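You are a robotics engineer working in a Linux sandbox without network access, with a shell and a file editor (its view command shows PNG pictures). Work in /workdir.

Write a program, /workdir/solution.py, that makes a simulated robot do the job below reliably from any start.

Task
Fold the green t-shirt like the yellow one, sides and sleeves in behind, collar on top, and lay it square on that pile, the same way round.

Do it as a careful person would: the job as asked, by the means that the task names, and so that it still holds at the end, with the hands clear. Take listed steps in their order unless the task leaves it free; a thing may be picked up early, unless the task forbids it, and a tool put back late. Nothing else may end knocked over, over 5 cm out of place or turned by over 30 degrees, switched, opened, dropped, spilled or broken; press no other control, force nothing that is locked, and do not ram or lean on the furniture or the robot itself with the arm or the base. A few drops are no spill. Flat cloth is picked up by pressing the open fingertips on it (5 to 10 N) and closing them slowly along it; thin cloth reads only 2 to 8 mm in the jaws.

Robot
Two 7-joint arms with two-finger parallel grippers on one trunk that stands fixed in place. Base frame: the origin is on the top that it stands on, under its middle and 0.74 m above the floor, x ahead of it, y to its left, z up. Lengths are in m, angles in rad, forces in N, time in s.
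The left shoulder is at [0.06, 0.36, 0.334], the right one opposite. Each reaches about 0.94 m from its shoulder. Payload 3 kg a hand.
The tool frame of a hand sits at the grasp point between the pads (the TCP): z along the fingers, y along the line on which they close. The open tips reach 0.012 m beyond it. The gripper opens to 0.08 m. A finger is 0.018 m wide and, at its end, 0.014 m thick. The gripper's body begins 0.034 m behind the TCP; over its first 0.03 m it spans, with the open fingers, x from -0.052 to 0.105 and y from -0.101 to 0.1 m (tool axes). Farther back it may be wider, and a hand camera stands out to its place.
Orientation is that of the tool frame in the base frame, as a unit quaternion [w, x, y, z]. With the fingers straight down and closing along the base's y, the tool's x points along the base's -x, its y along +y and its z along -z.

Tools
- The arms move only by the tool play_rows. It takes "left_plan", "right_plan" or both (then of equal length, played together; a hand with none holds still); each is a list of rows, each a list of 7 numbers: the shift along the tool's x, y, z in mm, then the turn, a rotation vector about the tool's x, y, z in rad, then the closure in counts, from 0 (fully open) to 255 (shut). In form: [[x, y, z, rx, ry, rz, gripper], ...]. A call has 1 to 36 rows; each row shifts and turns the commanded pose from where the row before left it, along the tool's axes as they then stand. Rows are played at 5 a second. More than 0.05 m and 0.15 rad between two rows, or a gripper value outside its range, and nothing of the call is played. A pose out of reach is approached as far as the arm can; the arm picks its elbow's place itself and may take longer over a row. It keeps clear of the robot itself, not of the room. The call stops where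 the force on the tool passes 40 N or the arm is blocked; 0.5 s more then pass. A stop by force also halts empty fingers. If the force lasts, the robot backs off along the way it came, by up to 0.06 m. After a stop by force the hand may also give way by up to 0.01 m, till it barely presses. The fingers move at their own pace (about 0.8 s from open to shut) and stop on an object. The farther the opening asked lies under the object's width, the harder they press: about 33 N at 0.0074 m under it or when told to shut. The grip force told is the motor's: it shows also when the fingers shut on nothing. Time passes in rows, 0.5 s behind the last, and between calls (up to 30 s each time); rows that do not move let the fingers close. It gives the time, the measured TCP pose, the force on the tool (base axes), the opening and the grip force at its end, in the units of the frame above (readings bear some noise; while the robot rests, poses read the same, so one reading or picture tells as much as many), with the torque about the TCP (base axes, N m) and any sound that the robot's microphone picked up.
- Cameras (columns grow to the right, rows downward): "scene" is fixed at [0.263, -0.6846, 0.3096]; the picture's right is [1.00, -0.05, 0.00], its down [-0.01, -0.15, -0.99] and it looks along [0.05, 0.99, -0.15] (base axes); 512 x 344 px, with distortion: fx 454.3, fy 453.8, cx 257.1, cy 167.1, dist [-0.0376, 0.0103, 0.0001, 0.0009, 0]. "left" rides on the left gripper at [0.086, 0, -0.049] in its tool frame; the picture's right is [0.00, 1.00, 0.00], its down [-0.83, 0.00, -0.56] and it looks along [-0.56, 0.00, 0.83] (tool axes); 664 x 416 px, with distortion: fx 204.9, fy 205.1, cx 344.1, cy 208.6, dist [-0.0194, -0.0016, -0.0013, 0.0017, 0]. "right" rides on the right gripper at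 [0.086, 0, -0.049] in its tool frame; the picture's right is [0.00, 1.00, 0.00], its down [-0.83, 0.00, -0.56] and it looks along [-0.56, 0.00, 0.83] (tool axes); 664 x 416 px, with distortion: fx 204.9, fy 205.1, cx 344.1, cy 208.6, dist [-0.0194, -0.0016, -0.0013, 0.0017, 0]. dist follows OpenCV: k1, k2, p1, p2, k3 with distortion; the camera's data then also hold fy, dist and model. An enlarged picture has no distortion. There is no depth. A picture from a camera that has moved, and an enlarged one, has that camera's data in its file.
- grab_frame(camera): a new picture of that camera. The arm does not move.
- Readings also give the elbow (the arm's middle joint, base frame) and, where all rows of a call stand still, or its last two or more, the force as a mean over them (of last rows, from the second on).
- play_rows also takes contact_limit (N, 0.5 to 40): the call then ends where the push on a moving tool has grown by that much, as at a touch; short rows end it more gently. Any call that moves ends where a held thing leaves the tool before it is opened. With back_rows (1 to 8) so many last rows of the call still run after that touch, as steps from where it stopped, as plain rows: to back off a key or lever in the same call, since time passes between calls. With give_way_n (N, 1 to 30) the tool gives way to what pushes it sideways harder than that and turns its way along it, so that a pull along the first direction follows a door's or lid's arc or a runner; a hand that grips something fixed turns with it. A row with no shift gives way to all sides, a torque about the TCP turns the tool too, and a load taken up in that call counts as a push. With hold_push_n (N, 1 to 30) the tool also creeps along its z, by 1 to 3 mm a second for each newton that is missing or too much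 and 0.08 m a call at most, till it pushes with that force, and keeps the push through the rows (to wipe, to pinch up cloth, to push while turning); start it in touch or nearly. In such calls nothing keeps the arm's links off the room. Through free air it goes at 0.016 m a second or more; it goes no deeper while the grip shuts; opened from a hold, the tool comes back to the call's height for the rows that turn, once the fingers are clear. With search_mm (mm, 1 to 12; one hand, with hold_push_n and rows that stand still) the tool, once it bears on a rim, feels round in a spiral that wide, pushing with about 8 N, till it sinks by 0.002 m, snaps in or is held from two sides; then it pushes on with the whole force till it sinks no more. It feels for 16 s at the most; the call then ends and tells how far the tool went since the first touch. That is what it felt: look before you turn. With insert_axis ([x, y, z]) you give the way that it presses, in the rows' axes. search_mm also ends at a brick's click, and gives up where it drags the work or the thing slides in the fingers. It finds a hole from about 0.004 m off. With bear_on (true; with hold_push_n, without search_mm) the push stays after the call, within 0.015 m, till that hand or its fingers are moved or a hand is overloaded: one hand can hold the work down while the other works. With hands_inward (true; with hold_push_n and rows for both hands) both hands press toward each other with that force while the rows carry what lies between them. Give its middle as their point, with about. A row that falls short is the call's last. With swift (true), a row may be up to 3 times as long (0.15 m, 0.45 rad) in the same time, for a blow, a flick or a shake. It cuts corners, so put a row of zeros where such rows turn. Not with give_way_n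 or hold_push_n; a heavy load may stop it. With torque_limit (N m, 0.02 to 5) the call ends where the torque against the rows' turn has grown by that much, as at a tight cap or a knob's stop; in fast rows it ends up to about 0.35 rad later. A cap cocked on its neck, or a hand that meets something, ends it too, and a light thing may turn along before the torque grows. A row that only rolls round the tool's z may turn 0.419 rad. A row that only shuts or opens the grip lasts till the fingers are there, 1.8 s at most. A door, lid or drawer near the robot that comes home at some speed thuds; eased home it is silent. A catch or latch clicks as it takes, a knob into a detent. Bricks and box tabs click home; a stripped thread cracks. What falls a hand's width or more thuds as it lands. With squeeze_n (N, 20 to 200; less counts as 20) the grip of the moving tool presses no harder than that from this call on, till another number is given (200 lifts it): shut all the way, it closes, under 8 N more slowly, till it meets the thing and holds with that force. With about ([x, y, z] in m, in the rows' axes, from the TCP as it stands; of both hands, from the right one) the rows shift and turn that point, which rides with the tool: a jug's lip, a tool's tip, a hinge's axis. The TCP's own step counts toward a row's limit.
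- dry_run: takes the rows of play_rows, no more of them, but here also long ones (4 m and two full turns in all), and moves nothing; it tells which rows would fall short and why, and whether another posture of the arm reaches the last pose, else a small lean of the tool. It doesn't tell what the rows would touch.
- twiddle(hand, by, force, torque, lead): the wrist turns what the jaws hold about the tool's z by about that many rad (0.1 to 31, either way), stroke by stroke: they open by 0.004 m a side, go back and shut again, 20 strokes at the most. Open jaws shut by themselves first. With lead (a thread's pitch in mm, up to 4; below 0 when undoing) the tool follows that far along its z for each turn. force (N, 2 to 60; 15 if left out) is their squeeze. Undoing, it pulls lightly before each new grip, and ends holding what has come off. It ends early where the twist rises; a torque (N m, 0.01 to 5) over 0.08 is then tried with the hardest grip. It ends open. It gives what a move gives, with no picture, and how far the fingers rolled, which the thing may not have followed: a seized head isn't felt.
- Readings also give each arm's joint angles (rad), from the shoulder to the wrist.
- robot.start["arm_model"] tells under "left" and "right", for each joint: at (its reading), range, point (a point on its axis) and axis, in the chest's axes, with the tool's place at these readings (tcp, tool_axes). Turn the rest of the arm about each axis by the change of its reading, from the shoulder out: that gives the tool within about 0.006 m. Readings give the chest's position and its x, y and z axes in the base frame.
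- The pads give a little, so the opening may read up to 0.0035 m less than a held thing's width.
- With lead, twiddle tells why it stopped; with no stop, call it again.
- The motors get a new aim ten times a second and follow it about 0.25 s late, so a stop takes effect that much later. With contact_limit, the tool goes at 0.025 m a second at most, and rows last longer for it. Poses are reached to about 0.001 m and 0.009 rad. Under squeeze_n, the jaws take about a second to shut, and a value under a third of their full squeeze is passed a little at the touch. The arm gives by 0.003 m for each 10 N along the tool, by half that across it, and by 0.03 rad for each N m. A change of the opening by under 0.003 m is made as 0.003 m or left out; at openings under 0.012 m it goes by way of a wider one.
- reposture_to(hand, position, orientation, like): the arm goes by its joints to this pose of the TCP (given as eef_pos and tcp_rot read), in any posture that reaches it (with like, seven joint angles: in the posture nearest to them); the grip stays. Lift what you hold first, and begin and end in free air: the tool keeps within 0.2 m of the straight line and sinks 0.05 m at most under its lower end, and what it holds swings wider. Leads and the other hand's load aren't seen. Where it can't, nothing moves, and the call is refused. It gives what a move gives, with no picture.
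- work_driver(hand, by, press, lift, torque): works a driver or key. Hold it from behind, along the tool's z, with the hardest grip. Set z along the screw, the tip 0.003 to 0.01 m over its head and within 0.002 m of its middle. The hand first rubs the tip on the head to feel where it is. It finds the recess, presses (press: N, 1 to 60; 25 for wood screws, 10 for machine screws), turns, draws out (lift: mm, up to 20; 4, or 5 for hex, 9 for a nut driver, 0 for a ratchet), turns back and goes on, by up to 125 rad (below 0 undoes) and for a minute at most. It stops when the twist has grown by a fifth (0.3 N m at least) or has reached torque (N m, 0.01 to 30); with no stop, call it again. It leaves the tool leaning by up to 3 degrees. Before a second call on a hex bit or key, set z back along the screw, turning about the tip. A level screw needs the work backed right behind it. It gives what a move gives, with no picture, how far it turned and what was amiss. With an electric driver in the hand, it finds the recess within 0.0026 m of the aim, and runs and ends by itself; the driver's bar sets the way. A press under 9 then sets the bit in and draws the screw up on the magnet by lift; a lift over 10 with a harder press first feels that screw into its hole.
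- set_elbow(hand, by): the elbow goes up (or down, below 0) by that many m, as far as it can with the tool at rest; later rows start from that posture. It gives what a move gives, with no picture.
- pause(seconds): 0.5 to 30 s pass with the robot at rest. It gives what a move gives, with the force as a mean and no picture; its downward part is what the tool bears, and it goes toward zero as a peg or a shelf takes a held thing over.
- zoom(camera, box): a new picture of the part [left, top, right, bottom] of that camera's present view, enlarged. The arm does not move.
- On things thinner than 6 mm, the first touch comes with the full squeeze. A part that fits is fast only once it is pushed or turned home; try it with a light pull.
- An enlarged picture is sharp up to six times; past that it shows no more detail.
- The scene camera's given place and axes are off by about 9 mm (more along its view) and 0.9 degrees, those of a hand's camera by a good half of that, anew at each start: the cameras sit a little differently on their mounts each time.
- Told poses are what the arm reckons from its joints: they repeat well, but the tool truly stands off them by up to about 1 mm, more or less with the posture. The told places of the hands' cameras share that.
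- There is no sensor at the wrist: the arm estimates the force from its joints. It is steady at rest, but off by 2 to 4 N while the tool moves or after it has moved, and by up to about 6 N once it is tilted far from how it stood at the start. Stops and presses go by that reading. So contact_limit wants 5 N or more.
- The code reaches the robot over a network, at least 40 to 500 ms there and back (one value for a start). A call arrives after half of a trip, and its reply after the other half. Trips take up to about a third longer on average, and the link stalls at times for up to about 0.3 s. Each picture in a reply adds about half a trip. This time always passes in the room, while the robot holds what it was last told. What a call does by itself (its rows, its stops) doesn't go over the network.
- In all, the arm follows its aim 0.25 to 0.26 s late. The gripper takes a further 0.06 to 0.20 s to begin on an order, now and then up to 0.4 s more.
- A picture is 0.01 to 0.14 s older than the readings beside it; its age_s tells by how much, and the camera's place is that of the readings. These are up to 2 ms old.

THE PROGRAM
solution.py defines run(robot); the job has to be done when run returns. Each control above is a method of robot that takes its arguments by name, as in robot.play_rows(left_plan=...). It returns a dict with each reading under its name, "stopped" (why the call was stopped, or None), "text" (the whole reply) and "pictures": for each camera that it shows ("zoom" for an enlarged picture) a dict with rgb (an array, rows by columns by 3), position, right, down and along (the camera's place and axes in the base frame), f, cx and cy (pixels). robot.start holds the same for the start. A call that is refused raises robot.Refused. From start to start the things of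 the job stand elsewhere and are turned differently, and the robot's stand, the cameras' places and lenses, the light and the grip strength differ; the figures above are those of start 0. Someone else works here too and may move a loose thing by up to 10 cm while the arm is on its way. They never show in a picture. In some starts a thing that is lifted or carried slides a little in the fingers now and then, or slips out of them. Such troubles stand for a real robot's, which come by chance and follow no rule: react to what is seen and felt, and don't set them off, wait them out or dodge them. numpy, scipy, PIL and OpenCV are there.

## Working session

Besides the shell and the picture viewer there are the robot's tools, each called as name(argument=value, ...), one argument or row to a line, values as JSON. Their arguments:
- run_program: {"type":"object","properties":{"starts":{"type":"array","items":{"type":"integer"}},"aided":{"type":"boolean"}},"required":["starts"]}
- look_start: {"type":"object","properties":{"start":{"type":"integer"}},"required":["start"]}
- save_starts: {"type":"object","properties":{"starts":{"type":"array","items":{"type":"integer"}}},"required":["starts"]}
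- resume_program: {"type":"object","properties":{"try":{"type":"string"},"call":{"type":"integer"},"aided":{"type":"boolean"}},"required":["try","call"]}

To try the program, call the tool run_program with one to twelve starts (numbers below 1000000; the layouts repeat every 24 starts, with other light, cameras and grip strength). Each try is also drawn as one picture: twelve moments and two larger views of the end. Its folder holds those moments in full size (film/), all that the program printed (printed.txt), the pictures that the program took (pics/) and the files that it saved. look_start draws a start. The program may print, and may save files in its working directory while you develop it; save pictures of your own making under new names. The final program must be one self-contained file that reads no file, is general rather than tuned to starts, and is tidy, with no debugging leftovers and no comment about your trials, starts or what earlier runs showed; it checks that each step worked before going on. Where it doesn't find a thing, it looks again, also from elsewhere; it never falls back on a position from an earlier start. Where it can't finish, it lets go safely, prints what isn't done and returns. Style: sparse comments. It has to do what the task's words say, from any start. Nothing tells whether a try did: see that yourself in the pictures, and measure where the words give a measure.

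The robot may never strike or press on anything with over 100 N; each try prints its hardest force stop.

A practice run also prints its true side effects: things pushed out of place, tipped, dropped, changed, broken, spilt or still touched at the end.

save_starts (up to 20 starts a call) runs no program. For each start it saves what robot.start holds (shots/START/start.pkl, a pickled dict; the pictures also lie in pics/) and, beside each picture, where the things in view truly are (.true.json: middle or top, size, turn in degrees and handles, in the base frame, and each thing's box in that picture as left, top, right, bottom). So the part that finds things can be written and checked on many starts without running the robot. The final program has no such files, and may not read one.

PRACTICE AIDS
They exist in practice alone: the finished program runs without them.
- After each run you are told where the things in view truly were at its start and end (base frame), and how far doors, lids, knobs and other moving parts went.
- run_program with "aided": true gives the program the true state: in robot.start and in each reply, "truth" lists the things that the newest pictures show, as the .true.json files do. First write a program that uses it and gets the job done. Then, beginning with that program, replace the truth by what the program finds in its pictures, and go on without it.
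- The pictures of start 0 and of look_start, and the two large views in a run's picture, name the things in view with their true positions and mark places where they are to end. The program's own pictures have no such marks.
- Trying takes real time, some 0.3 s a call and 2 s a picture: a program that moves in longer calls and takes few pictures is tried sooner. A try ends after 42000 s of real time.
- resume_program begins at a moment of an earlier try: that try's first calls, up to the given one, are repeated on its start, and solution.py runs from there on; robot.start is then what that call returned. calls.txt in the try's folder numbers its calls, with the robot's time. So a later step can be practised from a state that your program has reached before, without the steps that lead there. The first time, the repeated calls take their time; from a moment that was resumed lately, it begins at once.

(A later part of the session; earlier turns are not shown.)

```bash
cd /workdir; cat dev/new/b_see.py
```

```text
# ---------------------------------------------------------------- seeing

CELL = 0.002
MAP_ORIGIN = np.array([-0.04, -0.66])
MAP_SHAPE = (360, 720)

# The right half of the flat shirt, in its own frame.
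TOP_LINE = np.array([[0, 0.013], [0.03, 0.011], [0.05, 0], [0.06, 0.012], [0.131, 0.042]])
SIDE_LINE = np.array([[0.157, 0.2], [0.155, 0.415]])
HEM_LINE = np.array([[0.155, 0.415], [0, 0.415]])
SLEEVE_ROOM = np.array([[0.19, 0.045], [0.25, 0.11], [0.245, 0.19], [0.2, 0.25], [0.157, 0.25]])
LENGTH = HEM_LINE[0, 1]
PRINT_BASE, PRINT_SIZE, PRINT_BAND = 0.2, np.array([0.0535, 0.074]), (0.42, 0.8)
PRINT_MIDDLE = 0.17
PRINT_AREA = np.pi / 2 * PRINT_SIZE.prod() * (PRINT_BAND[1] ** 2 - PRINT_BAND[0] ** 2)


def to_table(cells):
    return MAP_ORIGIN + np.asarray(cells) * CELL


def cell_index(xy, origin=MAP_ORIGIN, shape=MAP_SHAPE):
    cells = np.round((np.asarray(xy) - origin) / CELL).astype(int)
    return np.clip(cells[..., 0], 0, shape[0] - 1), np.clip(cells[..., 1], 0, shape[1] - 1)


MAP_POINTS = to_table(np.indices(MAP_SHAPE).transpose(1, 2, 0))


def project(picture, points):
    d = points - picture["position"]
    depth = np.maximum(d @ picture["along"], 1e-3)
    x, y = d @ picture["right"] / depth, d @ picture["down"] / depth
    if "dist" in picture:
        k1, k2, p1, p2, k3 = picture["dist"]
        r2 = np.minimum(x * x + y * y, 6.0)
        k = 1 + r2 * (k1 + r2 * (k2 + r2 * k3))
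        x, y = (x * k + 2 * p1 * x * y + p2 * (r2 + 2 * x * x),
                y * k + p1 * (r2 + 2 * y * y) + 2 * p2 * x * y)
    return np.stack([picture["f"] * x + picture["cx"],
                     picture.get("fy", picture["f"]) * y + picture["cy"]], -1)


def plan_view(picture, height):
    """The picture as a map of the level plane at that height."""
    uv = project(picture, np.dstack([MAP_POINTS, np.full(MAP_SHAPE, height)])).astype(np.float32)
    return cv2.remap(picture["rgb"], uv[..., 0], uv[..., 1], cv2.INTER_LINEAR)


def colours(rgb):
    """Masks of what is green, what is red or yellow, and what is yellow."""
    r, g, b = cv2.GaussianBlur(rgb.astype(np.float32), (0, 0), 0.7).transpose(2, 0, 1)
    warm = (r > 1.4 * b + 6) & (r > 0.9 * g)
    return (g > 1.15 * r + 2) & (g > b + 2), warm, warm & (g > 1.25 * b) & (g > 0.55 * r)


def largest(mask):
    labels, count = ndimage.label(ndimage.binary_closing(mask))
    if not count:
        return mask
    return ndimage.binary_fill_holes(labels == 1 + np.argmax(np.bincount(labels.ravel())[1:]))


def distance_to(mask):
    return CELL * cv2.distanceTransform((~mask).astype(np.uint8), cv2.DIST_L2, 5)


def some(points, count):
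    return points[np.linspace(0, len(points) - 1, min(count, len(points))).astype(int)]


class Shape:
    """A patch on the map, with its outline and that outline's outward normals."""

    def __init__(self, mask):
        self.mask = mask
        self.points = MAP_POINTS[mask]
        self.area = len(self.points) * CELL ** 2
        self.centre = self.points.mean(0)
        self.depth = distance_to(~mask)
        contours = cv2.findContours(mask.astype(np.uint8), cv2.RETR_EXTERNAL, cv2.CHAIN_APPROX_NONE)[0]
        cells = max(contours, key=len)[:, 0, ::-1]
        slope = np.gradient(ndimage.gaussian_filter(mask.astype(np.float32), 2.5))
        self.normals = heading([-s[tuple(cells.T)] for s in slope])
        self.outline = to_table(cells) + 0.5 * CELL * direction(self.normals)

    def farthest(self, xy):
        return self.outline[np.argmax(np.linalg.norm(self.outline - xy, axis=1))]

    def extreme(self, way):
        return self.outline[np.argmax(self.outline @ way)]

    def inward(self, tip):
        return unit(self.points[np.linalg.norm(self.points - tip, axis=1) < 0.06].mean(0) - tip)

    def inside(self, xy, depth, front):
        """The point nearest to xy that lies that deep in the patch and on the table."""
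        room = MAP_POINTS[(self.depth >= min(depth, self.depth.max())) & (MAP_POINTS[..., 0] < front)]
        if not len(room):
            raise Trouble("the cloth is not on the table")
        return room[np.argmin(np.linalg.norm(room - xy, axis=1))]

    def notch(self, tip):
        """How deeply the outline is notched near a tip, as it is at a sleeve but not at the hem."""
        near = self.outline[np.linalg.norm(self.outline - tip, axis=1) < 0.19].astype(np.float32)
        hull = cv2.convexHull(near)
        close = near[np.linalg.norm(near - tip, axis=1) < 0.12]
        return max(cv2.pointPolygonTest(hull, tuple(map(float, p)), True) for p in close)

    def box(self):
        """The middle, the side direction nearest to x, and the size along and across that."""
        corners = cv2.boxPoints(cv2.minAreaRect(self.outline.astype(np.float32)))
        angle = wrap(heading(corners[1] - corners[0]), np.pi / 2)
        for _ in range(3):
            off = wrap(self.normals - angle, np.pi / 2)
            angle += np.mean(off[np.abs(off) < 0.15]) if np.any(np.abs(off) < 0.15) else 0
        frame = Frame([0, 0], angle)
        low, high = np.percentile(frame.local(self.outline), [3, 97], axis=0)
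        return frame.table((low + high) / 2), angle, (high - low)[::-1]


class Shirt(Shape):
    """The green shirt in one picture; its print shows only on the front."""

    def __init__(self, rgb, pile=None):
        green, warm, _ = colours(rgb)
        body = largest(green)
        if body.sum() * CELL ** 2 < 0.008:
            raise Trouble("the green shirt is not in view")
        warm &= body if pile is None else body | (pile.distance(MAP_POINTS) > 0.03) & (distance_to(body) < 0.02)
        super().__init__(largest(body | warm))
        self.print = MAP_POINTS[warm & self.mask]
        self.print_share = len(self.print) * CELL ** 2 / PRINT_AREA


class Pile:
    """The folded shirts: their frame starts in the middle of the collar's edge."""

    def __init__(self, rgb, height):
        mask = largest(colours(rgb)[2])
        if mask.sum() * CELL ** 2 < 0.02:
            raise Trouble("the yellow shirt is not in view")
        shape = Shape(mask)
        self.height = height
        self.centre, angle, size = shape.box()
        if size[1] > size[0]:
            angle, size = angle + np.pi / 2, size[::-1]
        self.length, self.width = size
        # The shoulders slope, so the collar's end fills less of the rectangle.
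        v = Frame(self.centre, angle).local(shape.points)[:, 1]
        if np.sum(v < 0.015 - self.length / 2) > np.sum(v > self.length / 2 - 0.015):
            angle = wrap(angle + np.pi)
        self.frame = Frame(self.centre - direction(angle) * self.length / 2, angle)

    def distance(self, xy):
        beyond = np.abs(self.frame.local(xy) - [0, self.length / 2]) - [self.width / 2, self.length / 2]
        return np.maximum(beyond[..., 0], beyond[..., 1])

    def ground(self, xy):
        return self.height * (self.distance(xy) < 0.025)


def front_edge(rgb):
    """The x at which the table ends: the first straight change of colour right across the map."""
    seen = rgb.any(-1)
    change = np.abs(cv2.Sobel(cv2.GaussianBlur(rgb.astype(np.float32), (0, 0), 1), -1, 0, 1)).sum(-1)
    rows = [i for i in range(MAP_SHAPE[0] - 6) if MAP_POINTS[i, 0, 0] > 0.4 and seen[i + 6].sum() > 100]
    strength = [np.median(change[i, seen[i + 6]]) for i in rows]
    return MAP_POINTS[rows[np.argmax(strength)] if max(strength) > 40 else rows[-1], 0, 0]


def mirrored(half):
    return np.r_[half, half[::-1] * [-1, 1]]


def edge_samples(line):
    """Points along both halves of an edge, with their outward normals."""
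    rows = []
    for a, b in zip(line, line[1:]):
        count = int(np.ceil(np.linalg.norm(b - a) / 0.016))
        for point in a + (b - a) * (np.arange(count)[:, None] + 0.5) / count:
            normal = np.arctan2(b[1] - a[1], a[0] - b[0])
            rows += [[*point, normal], [-point[0], point[1], -normal]]
    return np.array(rows)


class Pattern:
    """The flat shirt's edges, and maps of the distance to its area and to its print."""

    ORIGIN, SHAPE = np.array([-0.36, -0.12]), (360, 330)

    def __init__(self):
        parts = {"top": TOP_LINE, "sides": SIDE_LINE, "hem": HEM_LINE}
        samples = {name: edge_samples(line) for name, line in parts.items()}
        self.edges = np.concatenate(list(samples.values()))
        self.part = np.concatenate([[name] * len(s) for name, s in samples.items()])
        uv = self.ORIGIN + np.indices(self.SHAPE).transpose(1, 2, 0) * CELL
        self.outside = distance_to(self.filled(np.r_[TOP_LINE, SLEEVE_ROOM, HEM_LINE]))
        radius = np.linalg.norm((uv - [0, PRINT_BASE]) / PRINT_SIZE, axis=-1)
        self.off_print = distance_to(
            (radius > PRINT_BAND[0]) & (radius < PRINT_BAND[1]) & (uv[..., 1] < PRINT_BASE))

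    def filled(self, half):
        corners = np.round((mirrored(half) - self.ORIGIN) / CELL)[:, ::-1].astype(np.int32)
        return cv2.fillPoly(np.zeros(self.SHAPE, np.uint8), [corners], 1) > 0

    def read(self, field, uv):
        return field[cell_index(uv, self.ORIGIN, self.SHAPE)]


PATTERN = Pattern()


class Fit:
    """Where the flat shirt's pattern agrees best with the outline and the print."""

    BINS = 16

    def __init__(self, shirt):
        self.shirt = shirt
        self.near_edge = np.empty((self.BINS, *MAP_SHAPE), np.float32)
        for k in range(self.BINS):
            alike = np.abs(wrap(shirt.normals - 2 * np.pi * k / self.BINS)) < 0.5
            mask = np.zeros(MAP_SHAPE, bool)
            mask[cell_index(shirt.outline[alike])] = True
            self.near_edge[k] = np.minimum(distance_to(mask), 1)
        # A pose: where the patch's centre lies in the shirt's frame, and that frame's angle.
        poses = self.grid([0, 0.2, 0], [0.09, 0.108, np.pi], [11, 13, 61])
        scores = self.score(poses, 0.018)
        rivals = []
        for _ in range(6):
            pose = poses[np.argmax(scores)]
            scores[np.all(np.abs(wrap(poses - pose)) < [0.04, 0.04, 0.3], 1)] = -np.inf
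            for span, reach in ((0.018, 0.012), (0.006, 0.009)):
                close = self.grid(pose, [span, span, 5 * span], [7, 7, 7])
                fine = self.score(close, reach)
                pose = close[np.argmax(fine)]
            rivals.append((fine.max(), pose))
        self.quality, pose = max(rivals, key=lambda r: r[0])
        turned = Frame(shirt.centre, pose[2])
        self.frame = Frame(turned.table(-pose[:2]), pose[2])
        support = self.support(pose[None], 0.014)[0]
        self.top, self.sides, self.hem = (support[PATTERN.part == p].mean() for p in ("top", "sides", "hem"))
        self.collar = self.align_to_collar() if shirt.print_share > 0.7 else 0

    def align_to_collar(self):
        """Runs the frame from the collar through the print; tells how well the collar shows."""
        middle = self.shirt.print.mean(0)
        turns, lengths = np.meshgrid(np.linspace(-0.35, 0.35, 71), PRINT_MIDDLE + np.linspace(-0.024, 0.016, 21))
        angles = self.frame.angle + turns.ravel()
        origins = middle - lengths.reshape(-1, 1) * direction(angles)
        offsets = self.shirt.centre - origins
        poses = np.c_[(offsets * direction(angles + np.pi / 2)).sum(1), (offsets * direction(angles)).sum(1), angles]
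        collar = (PATTERN.part == "top") & (np.abs(PATTERN.edges[:, 0]) < 0.08)
        support = self.support(poses, 0.006)[:, collar].mean(1)
        best = np.argmax(support)
        if support[best] > 0.4:
            self.frame = Frame(origins[best], angles[best])
        return support[best]

    @staticmethod
    def grid(middle, spans, counts):
        axes = [np.linspace(m - s, m + s, n) for m, s, n in zip(middle, spans, counts)]
        return np.stack(np.meshgrid(*axes), -1).reshape(-1, 3)

    def support(self, poses, reach):
        across, along = direction(poses[:, 2:] + np.pi / 2), direction(poses[:, 2:])
        uv = PATTERN.edges[:, :2] - poses[:, None, :2]
        xy = self.shirt.centre + uv[..., :1] * across + uv[..., 1:] * along
        bins = np.round((poses[:, 2:] + PATTERN.edges[:, 2]) * self.BINS / (2 * np.pi)).astype(int)
        return np.exp(-np.square(self.near_edge[(bins % self.BINS, *cell_index(xy))] / reach))

    def stray(self, poses, points, field, reach):
        axes = np.stack([direction(poses[:, 2] + np.pi / 2), direction(poses[:, 2])], -1)
        uv = poses[:, None, :2] + (points - self.shirt.centre) @ axes
        return np.minimum(PATTERN.read(field, uv) / reach, 1).mean(1)

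    def score(self, poses, reach):
        score = (self.support(poses, reach).mean(1)
                 - 1.5 * self.stray(poses, some(self.shirt.outline, 70), PATTERN.outside, 0.02 + reach))
        if self.shirt.print_share > 0.2:
            score += min(self.shirt.print_share, 1) * (
                0.4 - 1.2 * self.stray(poses, some(self.shirt.print, 30), PATTERN.off_print, 0.01 + reach))
        return score

    def span(self, v):
        """The least and greatest u that the cloth covers about v."""
        uv = self.frame.local(self.shirt.points)
        u = uv[np.abs(uv[:, 1] - v) < 0.008, 0]
        return np.percentile(u, [0.5, 99.5]) + [-0.001, 0.001] if len(u) else np.zeros(2)

    def ends(self, u):
        """The least and greatest v that the cloth covers about u."""
        uv = self.frame.local(self.shirt.points)
        v = uv[np.abs(uv[:, 0] - u) < 0.008, 1]
        return np.percentile(v, [0.3, 99.7]) if len(v) else np.zeros(2)
```

```bash
cd /workdir; sed -n 1,330p dev/new/c_job.py
```

```text
# ---------------------------------------------------------------- moves

LOOK_X, LOOK_HEIGHT = 0.35, 0.55
HUB_X = 0.42
PRESS = 7.5
PINCH_LEANS = (0, 0.12, -0.12, 0.25, -0.25, 0.42, -0.38)
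OUTWARD = np.array([1.0, 0.0])

# Where to pinch, the direction in which the jaws close, and how far that direction may be off.
Grip = namedtuple("Grip", "xy closing slack")


def overhead(xy, height, yaw=0.0):
    """The state in which the hand's camera looks straight down on xy."""
    wanted = state((0, 0), 0, yaw, CAMERA_TILT * direction(yaw), FULL_OPEN)
    wanted[PLACE] = np.r_[xy, height] - rotation(wanted).apply(CAMERA_AT)[0]
    return wanted


def parked(hand):
    return state((0.46, 0.52 * SIDE[hand]), 0.33, -0.4 * SIDE[hand], (0.25, 0))


def yaws_for(hand, grip, turn):
    """Costs and yaws that suit a grip which is then turned by that much."""
    middle = -1.45 * SIDE[hand] - turn / 2
    for off in sorted({0, grip.slack, -grip.slack}):
        yaw = middle + wrap(grip.closing + off - np.pi / 2 - middle, np.pi)
        for choice in (yaw, yaw - np.copysign(np.pi, yaw - middle)):
            if abs(choice - middle) + abs(turn) / 2 < 3.1:
                yield 3 * abs(off) + max(0, abs(choice - middle) - 1.7), choice


def approach(grips, yaws, opening, height, others=()):
    """Three steps that bring the open fingertips just over their grips."""
    def touching(hand, z):
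        axis = direction(yaws[hand])
        return np.array([state(grips[hand].xy + axis * np.tan(lean) * (height - 0.004), z, yaws[hand],
                               lean * axis, opening) for lean in PINCH_LEANS])

    def waiting(hand):
        x, y = grips[hand].xy
        return leaning(state((max(x, 0.33), y + 0.1 * SIDE[hand]), 0.24, yaws[hand], (0, 0), opening))

    return [step({**{h: waiting(h) for h in grips}, **{h: parked(h) for h in others}}, FAST),
            step({h: touching(h, height + 0.05) for h in grips}, FAST),
            step({h: touching(h, height) for h in grips})]


class Bar:
    """Both hands as the ends of a rigid bar; at turn 0 it lies along y, the left hand at +y."""

    def __init__(self, places, yaws):
        left, right = (places[h][:2] for h in HANDS)
        self.centre, self.half = (left + right) / 2, np.linalg.norm(left - right) / 2
        self.turn = wrap(heading(left - right) - np.pi / 2)
        self.yaws = {h: yaws[h] - self.turn for h in HANDS}

    def at(self, centre, z, turn=0.0, lean=(0, 0), pace=STEADY, half=None, play=1.0):
        reach = (half or self.half) * direction(turn + np.pi / 2)
        return step({h: leaning(state(centre + SIDE[h] * reach, z, self.yaws[h] + turn, lean), play)
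                     for h in HANDS}, pace)

    def lift(self, hub, z, turn=0.0, pace=STEADY):
        """Up from the table and round to hang over the hub."""
        return [self.at(0.75 * self.centre + 0.25 * hub, 0.12, self.turn, pace=pace),
                self.at(hub + [0.02, 0], 0.75 * z, 0.6 * self.turn + 0.4 * turn, pace=pace),
                self.at(hub, z, turn)]

    def lay(self, end, low, way, length, room, half=None):
        """Down a slope as long as the cloth, so that it is drawn flat behind the hands."""
        start = end - room * way
        lean = 0.3 * OUTWARD
        return [self.at(start, length + 0.015, lean=lean), step({}, rows=2),
                self.at(start, min(room, length), lean=lean),
                self.at(end - 0.5 * room * way, 0.5 * room + 0.3 * low, lean=lean, pace=0.2),
                self.at(end - 0.04 * way, low + 0.02, lean=lean, pace=0.18, half=half, play=0.8),
                self.at(end, low, lean=lean, pace=GENTLE, half=half, play=0.8)]


# ---------------------------------------------------------------- the job

TIME_LIMIT = 600
# Half the width of the folded strip at the shoulders and at the hem, and where it is folded across.
SHOULDER_V, SHOULDER_HALF, HEM_HALF, CROSS_V = 0.045, 0.078, 0.088, 0.222
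STATIONS = np.arange(0.08, 0.37, 0.04)


class Job:
    def __init__(self, robot):
        self.robot = robot
        self.hands = Hands(robot)
        self.pile = None
        self.camera_error = np.zeros(2)
        self.front = None
        self.sides_folded = 0
        self.ends_held = []
        self.misses = 0

    @property
    def middle(self):
        """The y about which there is room to work beside the pile."""
        return min(0.0, self.pile.centre[1] - self.pile.width / 2 - 0.3)

    @property
    def hub(self):
        return np.array([HUB_X, self.middle])

    # ---- moving

    def go(self, steps):
        """Plays settled steps and checks that nothing was met or lost."""
        holding = [h for h in HANDS if self.hands.holds(h)]
        arrived = self.hands.play(steps)
        if any(self.hands.opening[h] == 0 and not self.hands.holds(h) for h in holding):
            raise Trouble("the cloth slipped out of the fingers")
        if not arrived:
            raise Trouble("a move was cut short")

    def move(self, *options):
        self.go(self.hands.plan(options)[1])

    def go_to(self, goals):
        """Takes empty hands to their goals, up and out of each other's way."""
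        def rising(hand, share, out):
            now, goal = self.hands.state(hand), goals[hand]
            xy = now[:2] + share * (goal[:2] - now[:2]) + [0, out * SIDE[hand]]
            return leaning(state((max(xy[0], 0.36), xy[1]), max(now[2], 0.2), now[YAW] + share * (goal[YAW] - now[YAW]),
                                 (0, 0), goal[OPENING]))

        options = [(0, [step(goals, FAST), step({})])]
        options += [(1, [step({h: rising(h, share, out) for h in goals}, FAST), step(goals, FAST)])
                    for share in (0, 0.4) for out in (0.05, 0.2)]
        try:
            self.go([s for s in self.hands.plan(options)[1] if len(s) > 2])
        except Trouble:
            if any(self.hands.holds(h) for h in HANDS):
                raise
            for hand in sorted(goals, key=lambda h: -abs(goals[h][1])):
                self.hands.straighten(hand, goals[hand])
        for hand, goal in goals.items():
            if self.hands.twist(hand) > 0.5:
                self.hands.straighten(hand, goal)

    def pinch(self, hands, height):
        """Presses the open fingertips on the cloth and closes them slowly along it."""
        arms = self.hands
        for attempt in range(4):
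            arms.play([step({h: state() for h in hands}, rows=7 if height > 0.024 and not attempt else 4)],
                      hold_push_n=PRESS)
            if all(arms.reading[h + "_ft_force"][2] > 0.55 * PRESS for h in hands):
                break
        for _ in range(3):
            arms.opening.update({h: arms.width(h) for h in hands})
            rows = int(np.ceil((max(arms.width(h) for h in hands) - 0.016) / 0.006))
            slowly = [step({h: state(opening=0.014) for h in hands}, rows=rows)] if rows > 0 else []
            arms.play(slowly + [step({h: state(opening=0) for h in hands})], hold_push_n=PRESS)
            if not arms.reading["stopped"]:
                break
        self.misses = 0 if all(arms.holds(h) for h in hands) else self.misses + 1
        if self.misses:
            raise Trouble("a pinch caught no cloth")

    def let_go(self, hands=HANDS, away=(0.015, 0), opening=0.022):
        self.hands.play([step({h: state(opening=opening) for h in hands}),
                         step({h: state(self.hands.place(h)[:2] + away, self.hands.place(h)[2] + 0.05)
                               for h in hands}, GENTLE)])

    def put_down(self):
        """Lowers whatever is still held onto the table and lets go of it."""
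        arms = self.hands
        holding = [h for h in HANDS if arms.holds(h)]
        if any(arms.place(h)[2] > 0.12 for h in holding):
            shift = self.hub - [0.04, 0] - np.mean([arms.place(h)[:2] for h in holding], 0)
            goals = {h: leaning(state(arms.place(h)[:2] + shift, 0.08, lean=(0, 0))) for h in holding}
            aside = {h: parked(h) for h in HANDS if h not in holding}
            try:
                arms.play(arms.plan([(0, [step(aside), step(goals)])])[1])
            except Trouble:
                pass
        low = [h for h in HANDS if h in holding or arms.place(h)[2] < 0.12]
        if low:
            self.let_go(low, opening=0.03)

    def held_bar(self):
        return Bar({h: self.hands.place(h) for h in HANDS}, {h: self.hands.state(h)[YAW] for h in HANDS})

    def pick_up(self, pairs, routes, opening=0.04, height=0.02, spare=0.0):
        """Pinches one of the (cost, left grip, right grip) pairs; gives the bar and its route."""
        options, bars = [], []
        for cost, *pair in pairs:
            grips = dict(zip(HANDS, pair))
            turn = -wrap(heading(pair[0].xy - pair[1].xy) - np.pi / 2)
            if abs(turn) > 2.3:
                continue
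            for (a, left), (b, right) in itertools.product(*(yaws_for(h, grips[h], turn) for h in HANDS)):
                yaws = {"left": left, "right": right}
                bar = Bar({h: grips[h].xy for h in HANDS}, yaws)
                bar.half += spare
                for extra, steps in routes(bar):
                    options.append((cost + a + b + extra, approach(grips, yaws, opening, height) + steps))
                    bars.append(bar)
        index, steps = self.hands.plan(options)
        self.go(steps[:3])
        self.pinch(HANDS, height)
        return bars[index], steps[3:]

    # ---- looking

    def picture(self, hand, xy, height=LOOK_HEIGHT, yaw=0.0, wide=False):
        goals = {hand: overhead(xy, height, yaw)}
        if not self.hands.holds(OTHER[hand]):
            goals[OTHER[hand]] = parked(OTHER[hand])
        self.go_to(goals)
        if wide:
            picture = self.robot.grab_frame(camera=hand)["pictures"][hand]
        else:
            lens = self.robot.start["pictures"][hand]
            box = np.array([lens["cx"], lens["cy"]] * 2) + lens["f"] * np.array([-0.75, -0.53, 0.75, 0.41])
            picture = self.robot.zoom(camera=hand, box=[int(b) for b in box])["pictures"]["zoom"]
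        error = self.camera_error if hand == "left" else np.zeros(2)
        return {**picture, "position": np.array(picture["position"]) - np.r_[error, 0]}

    def search(self, find, height, hand="left"):
        """Looks all over the table until that thing is found; gives it and the picture."""
        for y in (0, 0.3, -0.25):
            picture = self.picture(hand, (LOOK_X, y * SIDE[hand]), wide=True)
            try:
                return find(plan_view(picture, height)), picture
            except Trouble as trouble:
                missing = trouble
        raise missing

    def look(self, hand="left"):
        try:
            shirt = Shirt(plan_view(self.picture(hand, (LOOK_X, self.middle)), 0.005), self.pile)
            if np.abs(shirt.outline[:, 1] - self.middle).max() < 0.39:
                return shirt
        except Trouble:
            pass
        shirt = self.search(lambda rgb: Shirt(rgb, self.pile), 0.005, hand)[0]
        return Shirt(plan_view(self.picture(hand, (LOOK_X, shirt.centre[1])), 0.005), self.pile)

    def see_pile(self, xy, height, yaw=0.0):
        picture = self.picture("left", xy, LOOK_HEIGHT + height, yaw)
        return Pile(plan_view(picture, height), height)

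    def find_pile(self):
        """Finds the pile, and from several views of it, its height and the camera's error."""
        self.camera_error = np.zeros(2)
        guess = 0.04
        far, wide = self.search(lambda rgb: Pile(rgb, guess), guess)
        near, turned = (self.see_pile(far.centre, guess, yaw) for yaw in (0, -np.pi / 2))
        slant = near.centre - wide["position"][:2]
        rise = (far.centre - near.centre) @ slant / max(slant @ slant, 0.04) * (LOOK_HEIGHT - guess)
        error = np.linalg.solve([[1, -1], [1, 1]], near.centre - turned.centre)
        if abs(rise) > 0.04 or np.linalg.norm(error) > 0.025:
            raise Trouble("the pile did not stay where it was")
        self.camera_error = error
        self.front = front_edge(plan_view(wide, 0)) - error[0]
        near.height += rise
        near.centre -= error
        near.frame.origin -= error
        self.pile, self.hands.ground = near, near.ground

    def front_faces_robot(self, bar, guess):
        """Whether the shirt that hangs from the bar has its print toward the robot."""
        picture = self.robot.grab_frame(camera="scene")["pictures"]["scene"]
        s, z = np.meshgrid(np.arange(-0.16, 0.16, CELL), np.arange(0.06, 0.38, CELL))
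        plane = np.dstack([bar.centre + s[..., None] * direction(bar.turn + np.pi / 2), z])
        uv = project(picture, plane).astype(np.float32)
        green, warm, _ = colours(cv2.remap(picture["rgb"], uv[..., 0], uv[..., 1], cv2.INTER_LINEAR))
        cloth = largest(green)
        from_behind = (picture["position"][:2] - bar.centre) @ direction(bar.turn) < 0
        if np.sum(warm & cloth) * CELL ** 2 > 0.25 * PRINT_AREA:
            return from_behind
        return not from_behind if cloth.mean() > 0.6 else guess

    # ---- opening the shirt out

    def tip_grip(self, shirt, tip, depth=0.035):
        inward = shirt.inward(tip)
        xy = shirt.inside(tip + (depth + 0.008 * self.misses) * inward, 0.014, self.front - 0.03)
        return Grip(xy, heading(inward), 0.7)

    def trail(self, hands, grip, opening, height):
        """Hangs the shirt from one grip and trails it along the table; the hand keeps hold."""
        options, takers = [], []
        for hand in hands:
            side = SIDE[hand]
            for cost, yaw in yaws_for(hand, grip, 0):
                def at(y, z, pace):
                    return step({hand: leaning(state((0.38, self.middle + side * y), z, -0.5 * side, (0, 0)))}, pace)

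                up = state(0.8 * grip.xy + 0.2 * self.hub, 0.15, yaw, (0, 0))
                options.append((cost, approach({hand: grip}, {hand: yaw}, opening, height, [OTHER[hand]]) + [
                    step({hand: leaning(up)}), at(-0.12, 0.5, 0.3), at(-0.23, 0.51, STEADY), step({}, rows=2),
                    at(0.02, 0.26, 0.28), at(0.26, 0.05, 0.28)]))
                takers.append(hand)
        index, steps = self.hands.plan(options)
        self.go(steps[:3])
        self.pinch([takers[index]], height)
        self.go(steps[3:])
        return takers[index]

    def draw_out(self, shirt):
        """Takes the farthest tip, time and again, until a sleeve and the opposite hem corner are held."""
        print("drawing the shirt out by its tips")
        tip = shirt.farthest(shirt.centre)
        hand = self.trail(HANDS, self.tip_grip(shirt, tip), 0.06, 0.045)
        held_notch = shirt.notch(tip)
        for enough in (0.44, 0.425, 0.39, 0):
            shirt = self.look(OTHER[hand])
            held = self.hands.place(hand)[:2]
            tip = shirt.farthest(held)
            grip = self.tip_grip(shirt, tip)
            if np.linalg.norm(tip - held) > enough:
                break
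            self.let_go([hand], opening=0.04)
            hand = self.trail([OTHER[hand]], grip, 0.045, 0.03)
            held_notch = shirt.notch(tip)
        free = OTHER[hand]
        options = [(cost, approach({free: grip}, {free: yaw}, 0.045, 0.03)) for cost, yaw in yaws_for(free, grip, 0)]
        self.move(*options)
        self.pinch([free], 0.03)
        return {hand: held_notch, free: shirt.notch(tip)}

    def open_diagonally(self, notches):
```

```bash
cd /workdir; sed -n 331,800p dev/new/c_job.py; cat dev/new/z_dbg.py; cat dev/build.sh
```

```text
        """Lays the held diagonal out; gives the shirt and the direction from its collar to its hem."""
        bar = self.held_bar()
        bar.half -= 0.006
        end = np.array([self.front - 0.055, self.middle])
        steps = self.hands.plan([(20 * (0.29 - room), bar.lift(self.hub, 0.36) + bar.lay(end, 0.035, OUTWARD, 0.31, room))
                                 for room in (0.29, 0.26, 0.23, 0.19)])[1]
        self.go(steps[:3])
        self.shake()
        self.go(steps[3:])
        self.let_go(opening=0.04)
        shirt = self.look()
        fit = Fit(shirt)
        if fit.quality > 0.5:
            return shirt, fit.frame.angle
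        sleeve = max(HANDS, key=lambda h: notches[h] + shirt.notch(shirt.extreme([0.3, SIDE[h]])))
        return shirt, -0.63 * SIDE[sleeve]

    def shake(self):
        now = {h: self.hands.place(h) for h in HANDS}
        self.go([step({h: state(p[:2] + [dx, 0], p[2] + dz) for h, p in now.items()}, 0.6)
                 for dx, dz in ((0.04, 0.03), (-0.04, -0.01), (0.04, 0.03), (-0.04, -0.01), (0, 0))])

    def hang_open(self, grips, height, z, widest):
        """Hangs the shirt from two grips and draws them apart until the cloth is taut."""
        sight = heading(np.array(self.robot.start["pictures"]["scene"]["position"][:2]) - self.hub)
        turn = np.clip(0.4 * wrap(sight, np.pi), -0.5, 0.5)
        bar, steps = self.pick_up([(0, *grips), (0, *grips[::-1])],
                                  lambda bar: [(0.5 * abs(bar.turn), bar.lift(self.hub, z, turn))], height=height)
        self.go(steps)
        apart = min(0.07, widest - bar.half) * direction(turn + np.pi / 2)
        if widest > bar.half + 0.004:
            self.hands.play([step({h: state(self.hands.place(h)[:2] + SIDE[h] * apart) for h in HANDS})],
                            contact_limit=5)
        held = self.held_bar()
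        held.half -= 0.006
        return held, bar

    def lay_inward(self, bar, length):
        self.move(*[(40 * out + 15 * low, bar.lay(np.array([self.front + 0.01 - length + out, self.middle]), low, -OUTWARD,
                                                  length, length + 0.01, min(bar.half, 0.14)))
                    for out in (0, 0.02, 0.045, 0.08) for low in (0.035, 0.06, 0.1)])
        self.let_go(away=(0.01, 0))

    def hold_top(self, shirt, angle):
        """Hangs the shirt by its sleeves or shoulders, and lays it with the hem away from the robot."""
        print("hanging the shirt by its top")
        frame = Frame([0, 0], angle)
        grips = [self.tip_grip(shirt, shirt.extreme(frame.table([side, -0.9]))) for side in (1, -1)]
        if np.linalg.norm(grips[0].xy - grips[1].xy) < 0.16:
            raise OutOfReach("the top of the shirt is not spread")
        bar = self.hang_open(grips, 0.028, 0.42, 0.22)[0]
        self.ends_held.append("top")
        self.lay_inward(bar, 0.36)

    def hold_hem(self, shirt, angle):
        """Hangs the shirt by its hem and lays it face up."""
        print("hanging the shirt by its hem")
        frame = Frame([0, 0], angle)
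        corners = [shirt.extreme(frame.table([side, 1])) - frame.table([0.021 * side, 0.035]) for side in (1, -1)]
        grips = [Grip(shirt.inside(xy, 0.016 + 0.004 * self.misses, self.front - 0.025), angle, 0.6) for xy in corners]
        if np.linalg.norm(grips[0].xy - grips[1].xy) < 0.16:
            raise OutOfReach("the hem of the shirt is not spread")
        bar, before = self.hang_open(grips, 0.022, 0.44, 0.15)
        self.ends_held.append("hem")
        guess = (shirt.print_share > 0.25) == (frame.along @ direction(before.turn) > 0)
        if self.front_faces_robot(bar, guess):
            end = np.array([self.front - 0.022, self.middle])
            self.move(*[(30 * (0.375 - room), bar.lay(end, 0.024, OUTWARD, 0.385, room))
                        for room in (0.375, 0.36, 0.345, 0.325, 0.3)])
            self.let_go()
        else:
            self.lay_inward(bar, 0.38)

    def open_out(self, shirt, fit):
        """One more step toward a flat shirt: hanging it by one end lets the other fall open."""
        self.sides_folded = 0
        last = self.ends_held[-1] if self.ends_held else None
        merits = {self.hold_hem: fit.hem + 0.5 * fit.sides + 0.3 * (last == "top"),
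                  self.hold_top: fit.top + 0.25 + 0.3 * (last == "hem")}
        if shirt.area > 0.07 and len(self.ends_held) < 6:
            for hold in sorted(merits, key=merits.get, reverse=True):
                if merits[hold] > 0.7:
                    try:
                        return hold(shirt, fit.frame.angle)
                    except OutOfReach as trouble:
                        if any(self.hands.holds(h) for h in HANDS):
                            raise
                        print(trouble)
        self.ends_held = []
        self.hold_top(*self.open_diagonally(self.draw_out(shirt)))

    # ---- folding

    def lies_straight(self, fit):
        """Whether the shirt lies face up, its collar and its full length showing, folded as it should be."""
        if fit.collar < 0.45 or min(fit.ends(u)[1] for u in (-0.04, 0, 0.04)) < LENGTH - 0.045:
            return False
        spans = np.array([fit.span(v) for v in STATIONS]) * [-1, 1]
        opened = spans.min(0) > 0.115
        folded = (spans[:5].min(0) > 0.055) & (spans.max(0) < 0.125) & (np.ptp(spans, axis=0) < 0.05)
        return opened.sum() == 2 - self.sides_folded and folded.sum() >= self.sides_folded

    def line_grips(self, fit, shoulder_u, hem_u, way):
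        """Left and right grips on a fold line, as seen in the direction of that way."""
        ends = fit.frame.table([[shoulder_u, SHOULDER_V], [hem_u, fit.ends(hem_u)[1] - 0.03]])
        line = np.linspace(*ends, 100)
        line = line[line[:, 0] < self.front - 0.014]
        closing = heading(ends[1] - ends[0]) + np.pi / 2
        if len(line) < 80:
            raise OutOfReach("the fold line is not on the table")
        return [Grip(xy, closing, 0) for xy in sorted(line[[0, -1]], key=lambda p: -p @ [-way[1], way[0]])]

    def fold_first_side(self, fit):
        """Lifts the shirt along one fold line and lays it down over that side."""
        print("folding the first side behind")
        low, high = fit.span(0.34)
        hem_middle = (low + high) / 2 if high - low > 0.28 else 0
        pairs = [(0, *self.line_grips(fit, side * SHOULDER_HALF, hem_middle + side * HEM_HALF, side * fit.frame.across))
                 for side in (1, -1)]
        end = np.array([self.front - 0.04, self.middle])
        self.go(self.pick_up(pairs, lambda bar: [
            (30 * (0.3 - room), bar.lift(self.hub, 0.37) + bar.lay(end, 0.026, OUTWARD, 0.325, room))
            for room in (0.3, 0.275, 0.25)], spare=0.004)[1])
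        self.let_go()
        self.sides_folded = 1

    def fold_second_side(self, fit):
        """Lifts the other fold line over the first and brings it back, so that its side falls under."""
        print("folding the second side behind")
        spans = np.array([fit.span(v) for v in STATIONS]) * [-1, 1]
        side = 1 if spans[:, 1].mean() < spans[:, 0].mean() else -1
        edge = np.polyval(np.polyfit(STATIONS, spans[:, max(side, 0)], 1), [SHOULDER_V, LENGTH - 0.03])
        way = side * fit.frame.across
        pair = self.line_grips(fit, side * (edge[0] - 3 * SHOULDER_HALF) / 2, side * (edge[1] - 2 * HEM_HALF), way)

        def route(bar):
            def at(out, z, pace):
                return bar.at(bar.centre + out * direction(bar.turn), z, bar.turn, -0.1 * way, pace, play=0.6)

            return [(0, [at(0.06, 0.1, 0.15), at(0.16, 0.175, 0.15), step({}, rows=2),
                         at(0.095, 0.12, GENTLE), at(0.03, 0.045, GENTLE), at(0.008, 0.028, 0.1)])]

        self.go(self.pick_up([(0, *pair)], route, height=0.022, spare=0.003)[1])
        self.let_go(away=(0, 0))
        self.sides_folded = 2

    def fold_onto_pile(self, fit):
        """Lifts the strip across its middle and lays it on the pile, the collar's half on top."""
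        print("folding the shirt across and onto the pile")
        low, high = fit.span(CROSS_V)
        pair = [Grip(fit.frame.table([u, CROSS_V]), fit.frame.angle, 0) for u in (high - 0.019, low + 0.019)]
        pile = self.pile
        way, turn = pile.frame.along, pile.frame.angle
        end = pile.frame.table([0, pile.length - 0.02])

        def route(bar):
            def at(back, up, lean, pace=GENTLE):
                return bar.at(end - back * way, pile.height + up, turn, lean * OUTWARD, pace)

            return [(20 * (0.18 - room), bar.lift(np.array([HUB_X - 0.02, self.middle + 0.06]), 0.32, pace=0.15) + [
                at(0.05, 0.28, 0.3, STEADY), at(room, 0.26, 0.7, 0.15), step({}, rows=2),
                at(room - 0.005, 0.218, 0.7), at(0.085, 0.135, 0.5), at(0, 0.033, 0.35)]) for room in (0.18, 0.16)]

        self.go(self.pick_up([(0, *pair)], route, 0.05, 0.026, spare=0.002)[1])
        self.let_go(away=0.02 * way, opening=0.03)

    def faults(self):
        """What is wrong with the shirt as it lies on the pile."""
        pile = self.pile
        picture = self.picture("left", pile.centre, LOOK_HEIGHT + pile.height)
        shirt = Shirt(plan_view(picture, pile.height + 0.012))
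        low, high = np.percentile(pile.frame.local(shirt.outline), [1, 99], axis=0)
        edges = np.r_[low - [-pile.width / 2, 0], high - [pile.width / 2, pile.length]]
        print("edges off the pile's by", np.round(edges, 3), "size", np.round(high - low, 3))
        return ["it is not square on the pile"] * bool(np.abs(edges).max() > 0.025)

    def advance(self):
        """Does the next step; tells whether the shirt is on the pile."""
        if self.pile is None:
            self.find_pile()
        if self.sides_folded == 2:
            self.pile = self.see_pile(self.pile.centre, self.pile.height)
            self.hands.ground = self.pile.ground
        shirt = self.look()
        fit = Fit(shirt)
        if not self.lies_straight(fit):
            self.open_out(shirt, fit)
        elif self.sides_folded == 0:
            self.fold_first_side(fit)
        elif self.sides_folded == 1:
            self.fold_second_side(fit)
        else:
            self.fold_onto_pile(fit)
            return True
        return False


def run(robot):
    job = Job(robot)
    undone = ["the shirt is not folded and not on the pile"]
    setbacks = 0
    while job.hands.reading["time"] < TIME_LIMIT and setbacks < 12:
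        try:
            if job.advance():
                undone = job.faults()
                break
        except (Trouble, robot.Refused) as trouble:
            print("setback:", trouble)
            setbacks += 1
            job.put_down()
    job.go_to({h: parked(h) for h in HANDS})
    print("not done: " + "; ".join(undone) if undone else "done: the shirt lies folded on the pile")


# ---- development only
import os, pickle, time, builtins
np.set_printoptions(precision=3, suppress=True, linewidth=250)
try: START = int(os.getcwd().split('start')[-1].split('_')[0])
except ValueError: START = 0
_T0 = time.time(); _N = [0]
def log(*a): builtins.print(*a, file=open('log.txt', 'a'), flush=True)
def print(*a): builtins.print(*a); log('>>', *a)
class Spy:
    def __init__(s, robot):
        s._r = robot; s.start = dict(robot.start); s.Refused = robot.Refused
        if 'arm_model' not in s.start or 'scene' not in s.start.get('pictures', {}):
            d = pickle.load(open(f'/workdir/shots/{START % 24}/start.pkl', 'rb')); s.start['arm_model'] = d['arm_model']; s.start['pictures'] = d['pictures']
    def __getattr__(s, name):
        def call(**kw):
            r = getattr(s._r, name)(**kw)
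            if name in ('zoom', 'grab_frame'):
                _N[0] += 1; tr = [t for t in r.get('truth') or [] if 'green' in t['name']]
                kind = 'top' if name == 'zoom' else 'scene' if kw['camera'] == 'scene' else 'wide'
                pickle.dump((next(iter(r['pictures'].values())), tr[0] if tr else None), open(f'p{_N[0]:02d}_{kind}.pkl', 'wb'))
                log('pic', _N[0], kind, tr and {k: tr[0].get(k) for k in ('own_corners', 'neck', 'lies_open')})
            else:
                hs = [h for h in HANDS if h + '_plan' in kw or kw.get('hand') == h]
                log(f"  t={r['time']:.1f} real={time.time()-_T0:.0f}", name[:4], 'n=%d' % max([len(v) for k, v in kw.items() if k.endswith('plan')] + [0]), *[k[:4] for k in kw if k in ('hold_push_n', 'contact_limit')],
                    *[f"{h[0]}:{np.array(r[h+'_eef_pos'])} w={r[h+'_grip_width']:.4f} F={np.round(r[h+'_ft_force'],1)} q={np.round(r[h+'_joint angles'],1)}" for h in hs])
                x = [l for l in r['text'].split('\n') if l and not l.startswith(('left_', 'right_', 'left joints', 'right joints', 'chest', 'time')) and (r['stopped'] or not l.startswith('stops so far'))]
                if x: log('    !!', x)
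            return r
        return call
_plan = Hands.plan
def plan(s, options, **kw):
    t = time.process_time(); s._best = []
    try: out = _plan(s, options, **kw)
    finally: log('  plan', len(options), 'options cpu %.1f' % (time.process_time() - t), 'best', ['%.1f' % b for b in s._best])
    log('    chose', out[0], 'base %.1f' % options[out[0]][0], 'leans', *[' '.join(h[0] + '%.1f,%.1f' % tuple(st[h][LEAN]) for h in HANDS if h in st) + ' |' for st in out[1]])
    return out
Hands.plan = plan
_search = Hands.search
def search(s, *a, **kw):
    out = _search(s, *a, **kw); s._best.append(out[0]); return out
Hands.search = search
_fit = Fit.__init__
def fit_init(s, shirt):
    _fit(s, shirt); log('  fit A%.3f p%.2f q%.2f t%.2f s%.2f h%.2f c%.2f' % (shirt.area, shirt.print_share, s.quality, s.top, s.sides, s.hem, s.collar), s.frame.origin, '%.2f' % s.frame.angle, 'len %.3f' % s.ends(0)[1], 'spans', *(np.array([s.span(v) for v in STATIONS]).T * 1000).astype(int))
Fit.__init__ = fit_init
def _trace(cls, name, show):
    f = getattr(cls, name)
    def g(s, *a, **kw):
        out = f(s, *a, **kw); log('  ' + name, *show(s, a, out)); return out
    setattr(cls, name, g)
_trace(Job, 'find_pile', lambda s, a, o: (s.pile.centre, 'a %.3f h %.3f size %.3f %.3f' % (s.pile.frame.angle, s.pile.height, s.pile.length, s.pile.width), 'err', s.camera_error, 'front %.3f' % s.front))
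_trace(Job, 'front_faces_robot', lambda s, a, o: (o, 'guess', a[1], 'half %.3f' % a[0].half))
_trace(Job, 'tip_grip', lambda s, a, o: (a[1], o.xy, 'notch %.3f' % a[0].notch(a[1])))
_trace(Job, 'draw_out', lambda s, a, o: (o,))
_trace(Job, 'open_diagonally', lambda s, a, o: ('%.2f' % o[1], ['%.3f' % o[0].notch(o[0].extreme([0.3, SIDE[h]])) for h in HANDS]))
_run = run
def run(robot):
    _run(Spy(robot))
TIME_LIMIT = 300
#!/bin/bash
cd /workdir/dev/new; cat a_arms.py b_see.py c_job.py "$@" > /workdir/solution.py
```

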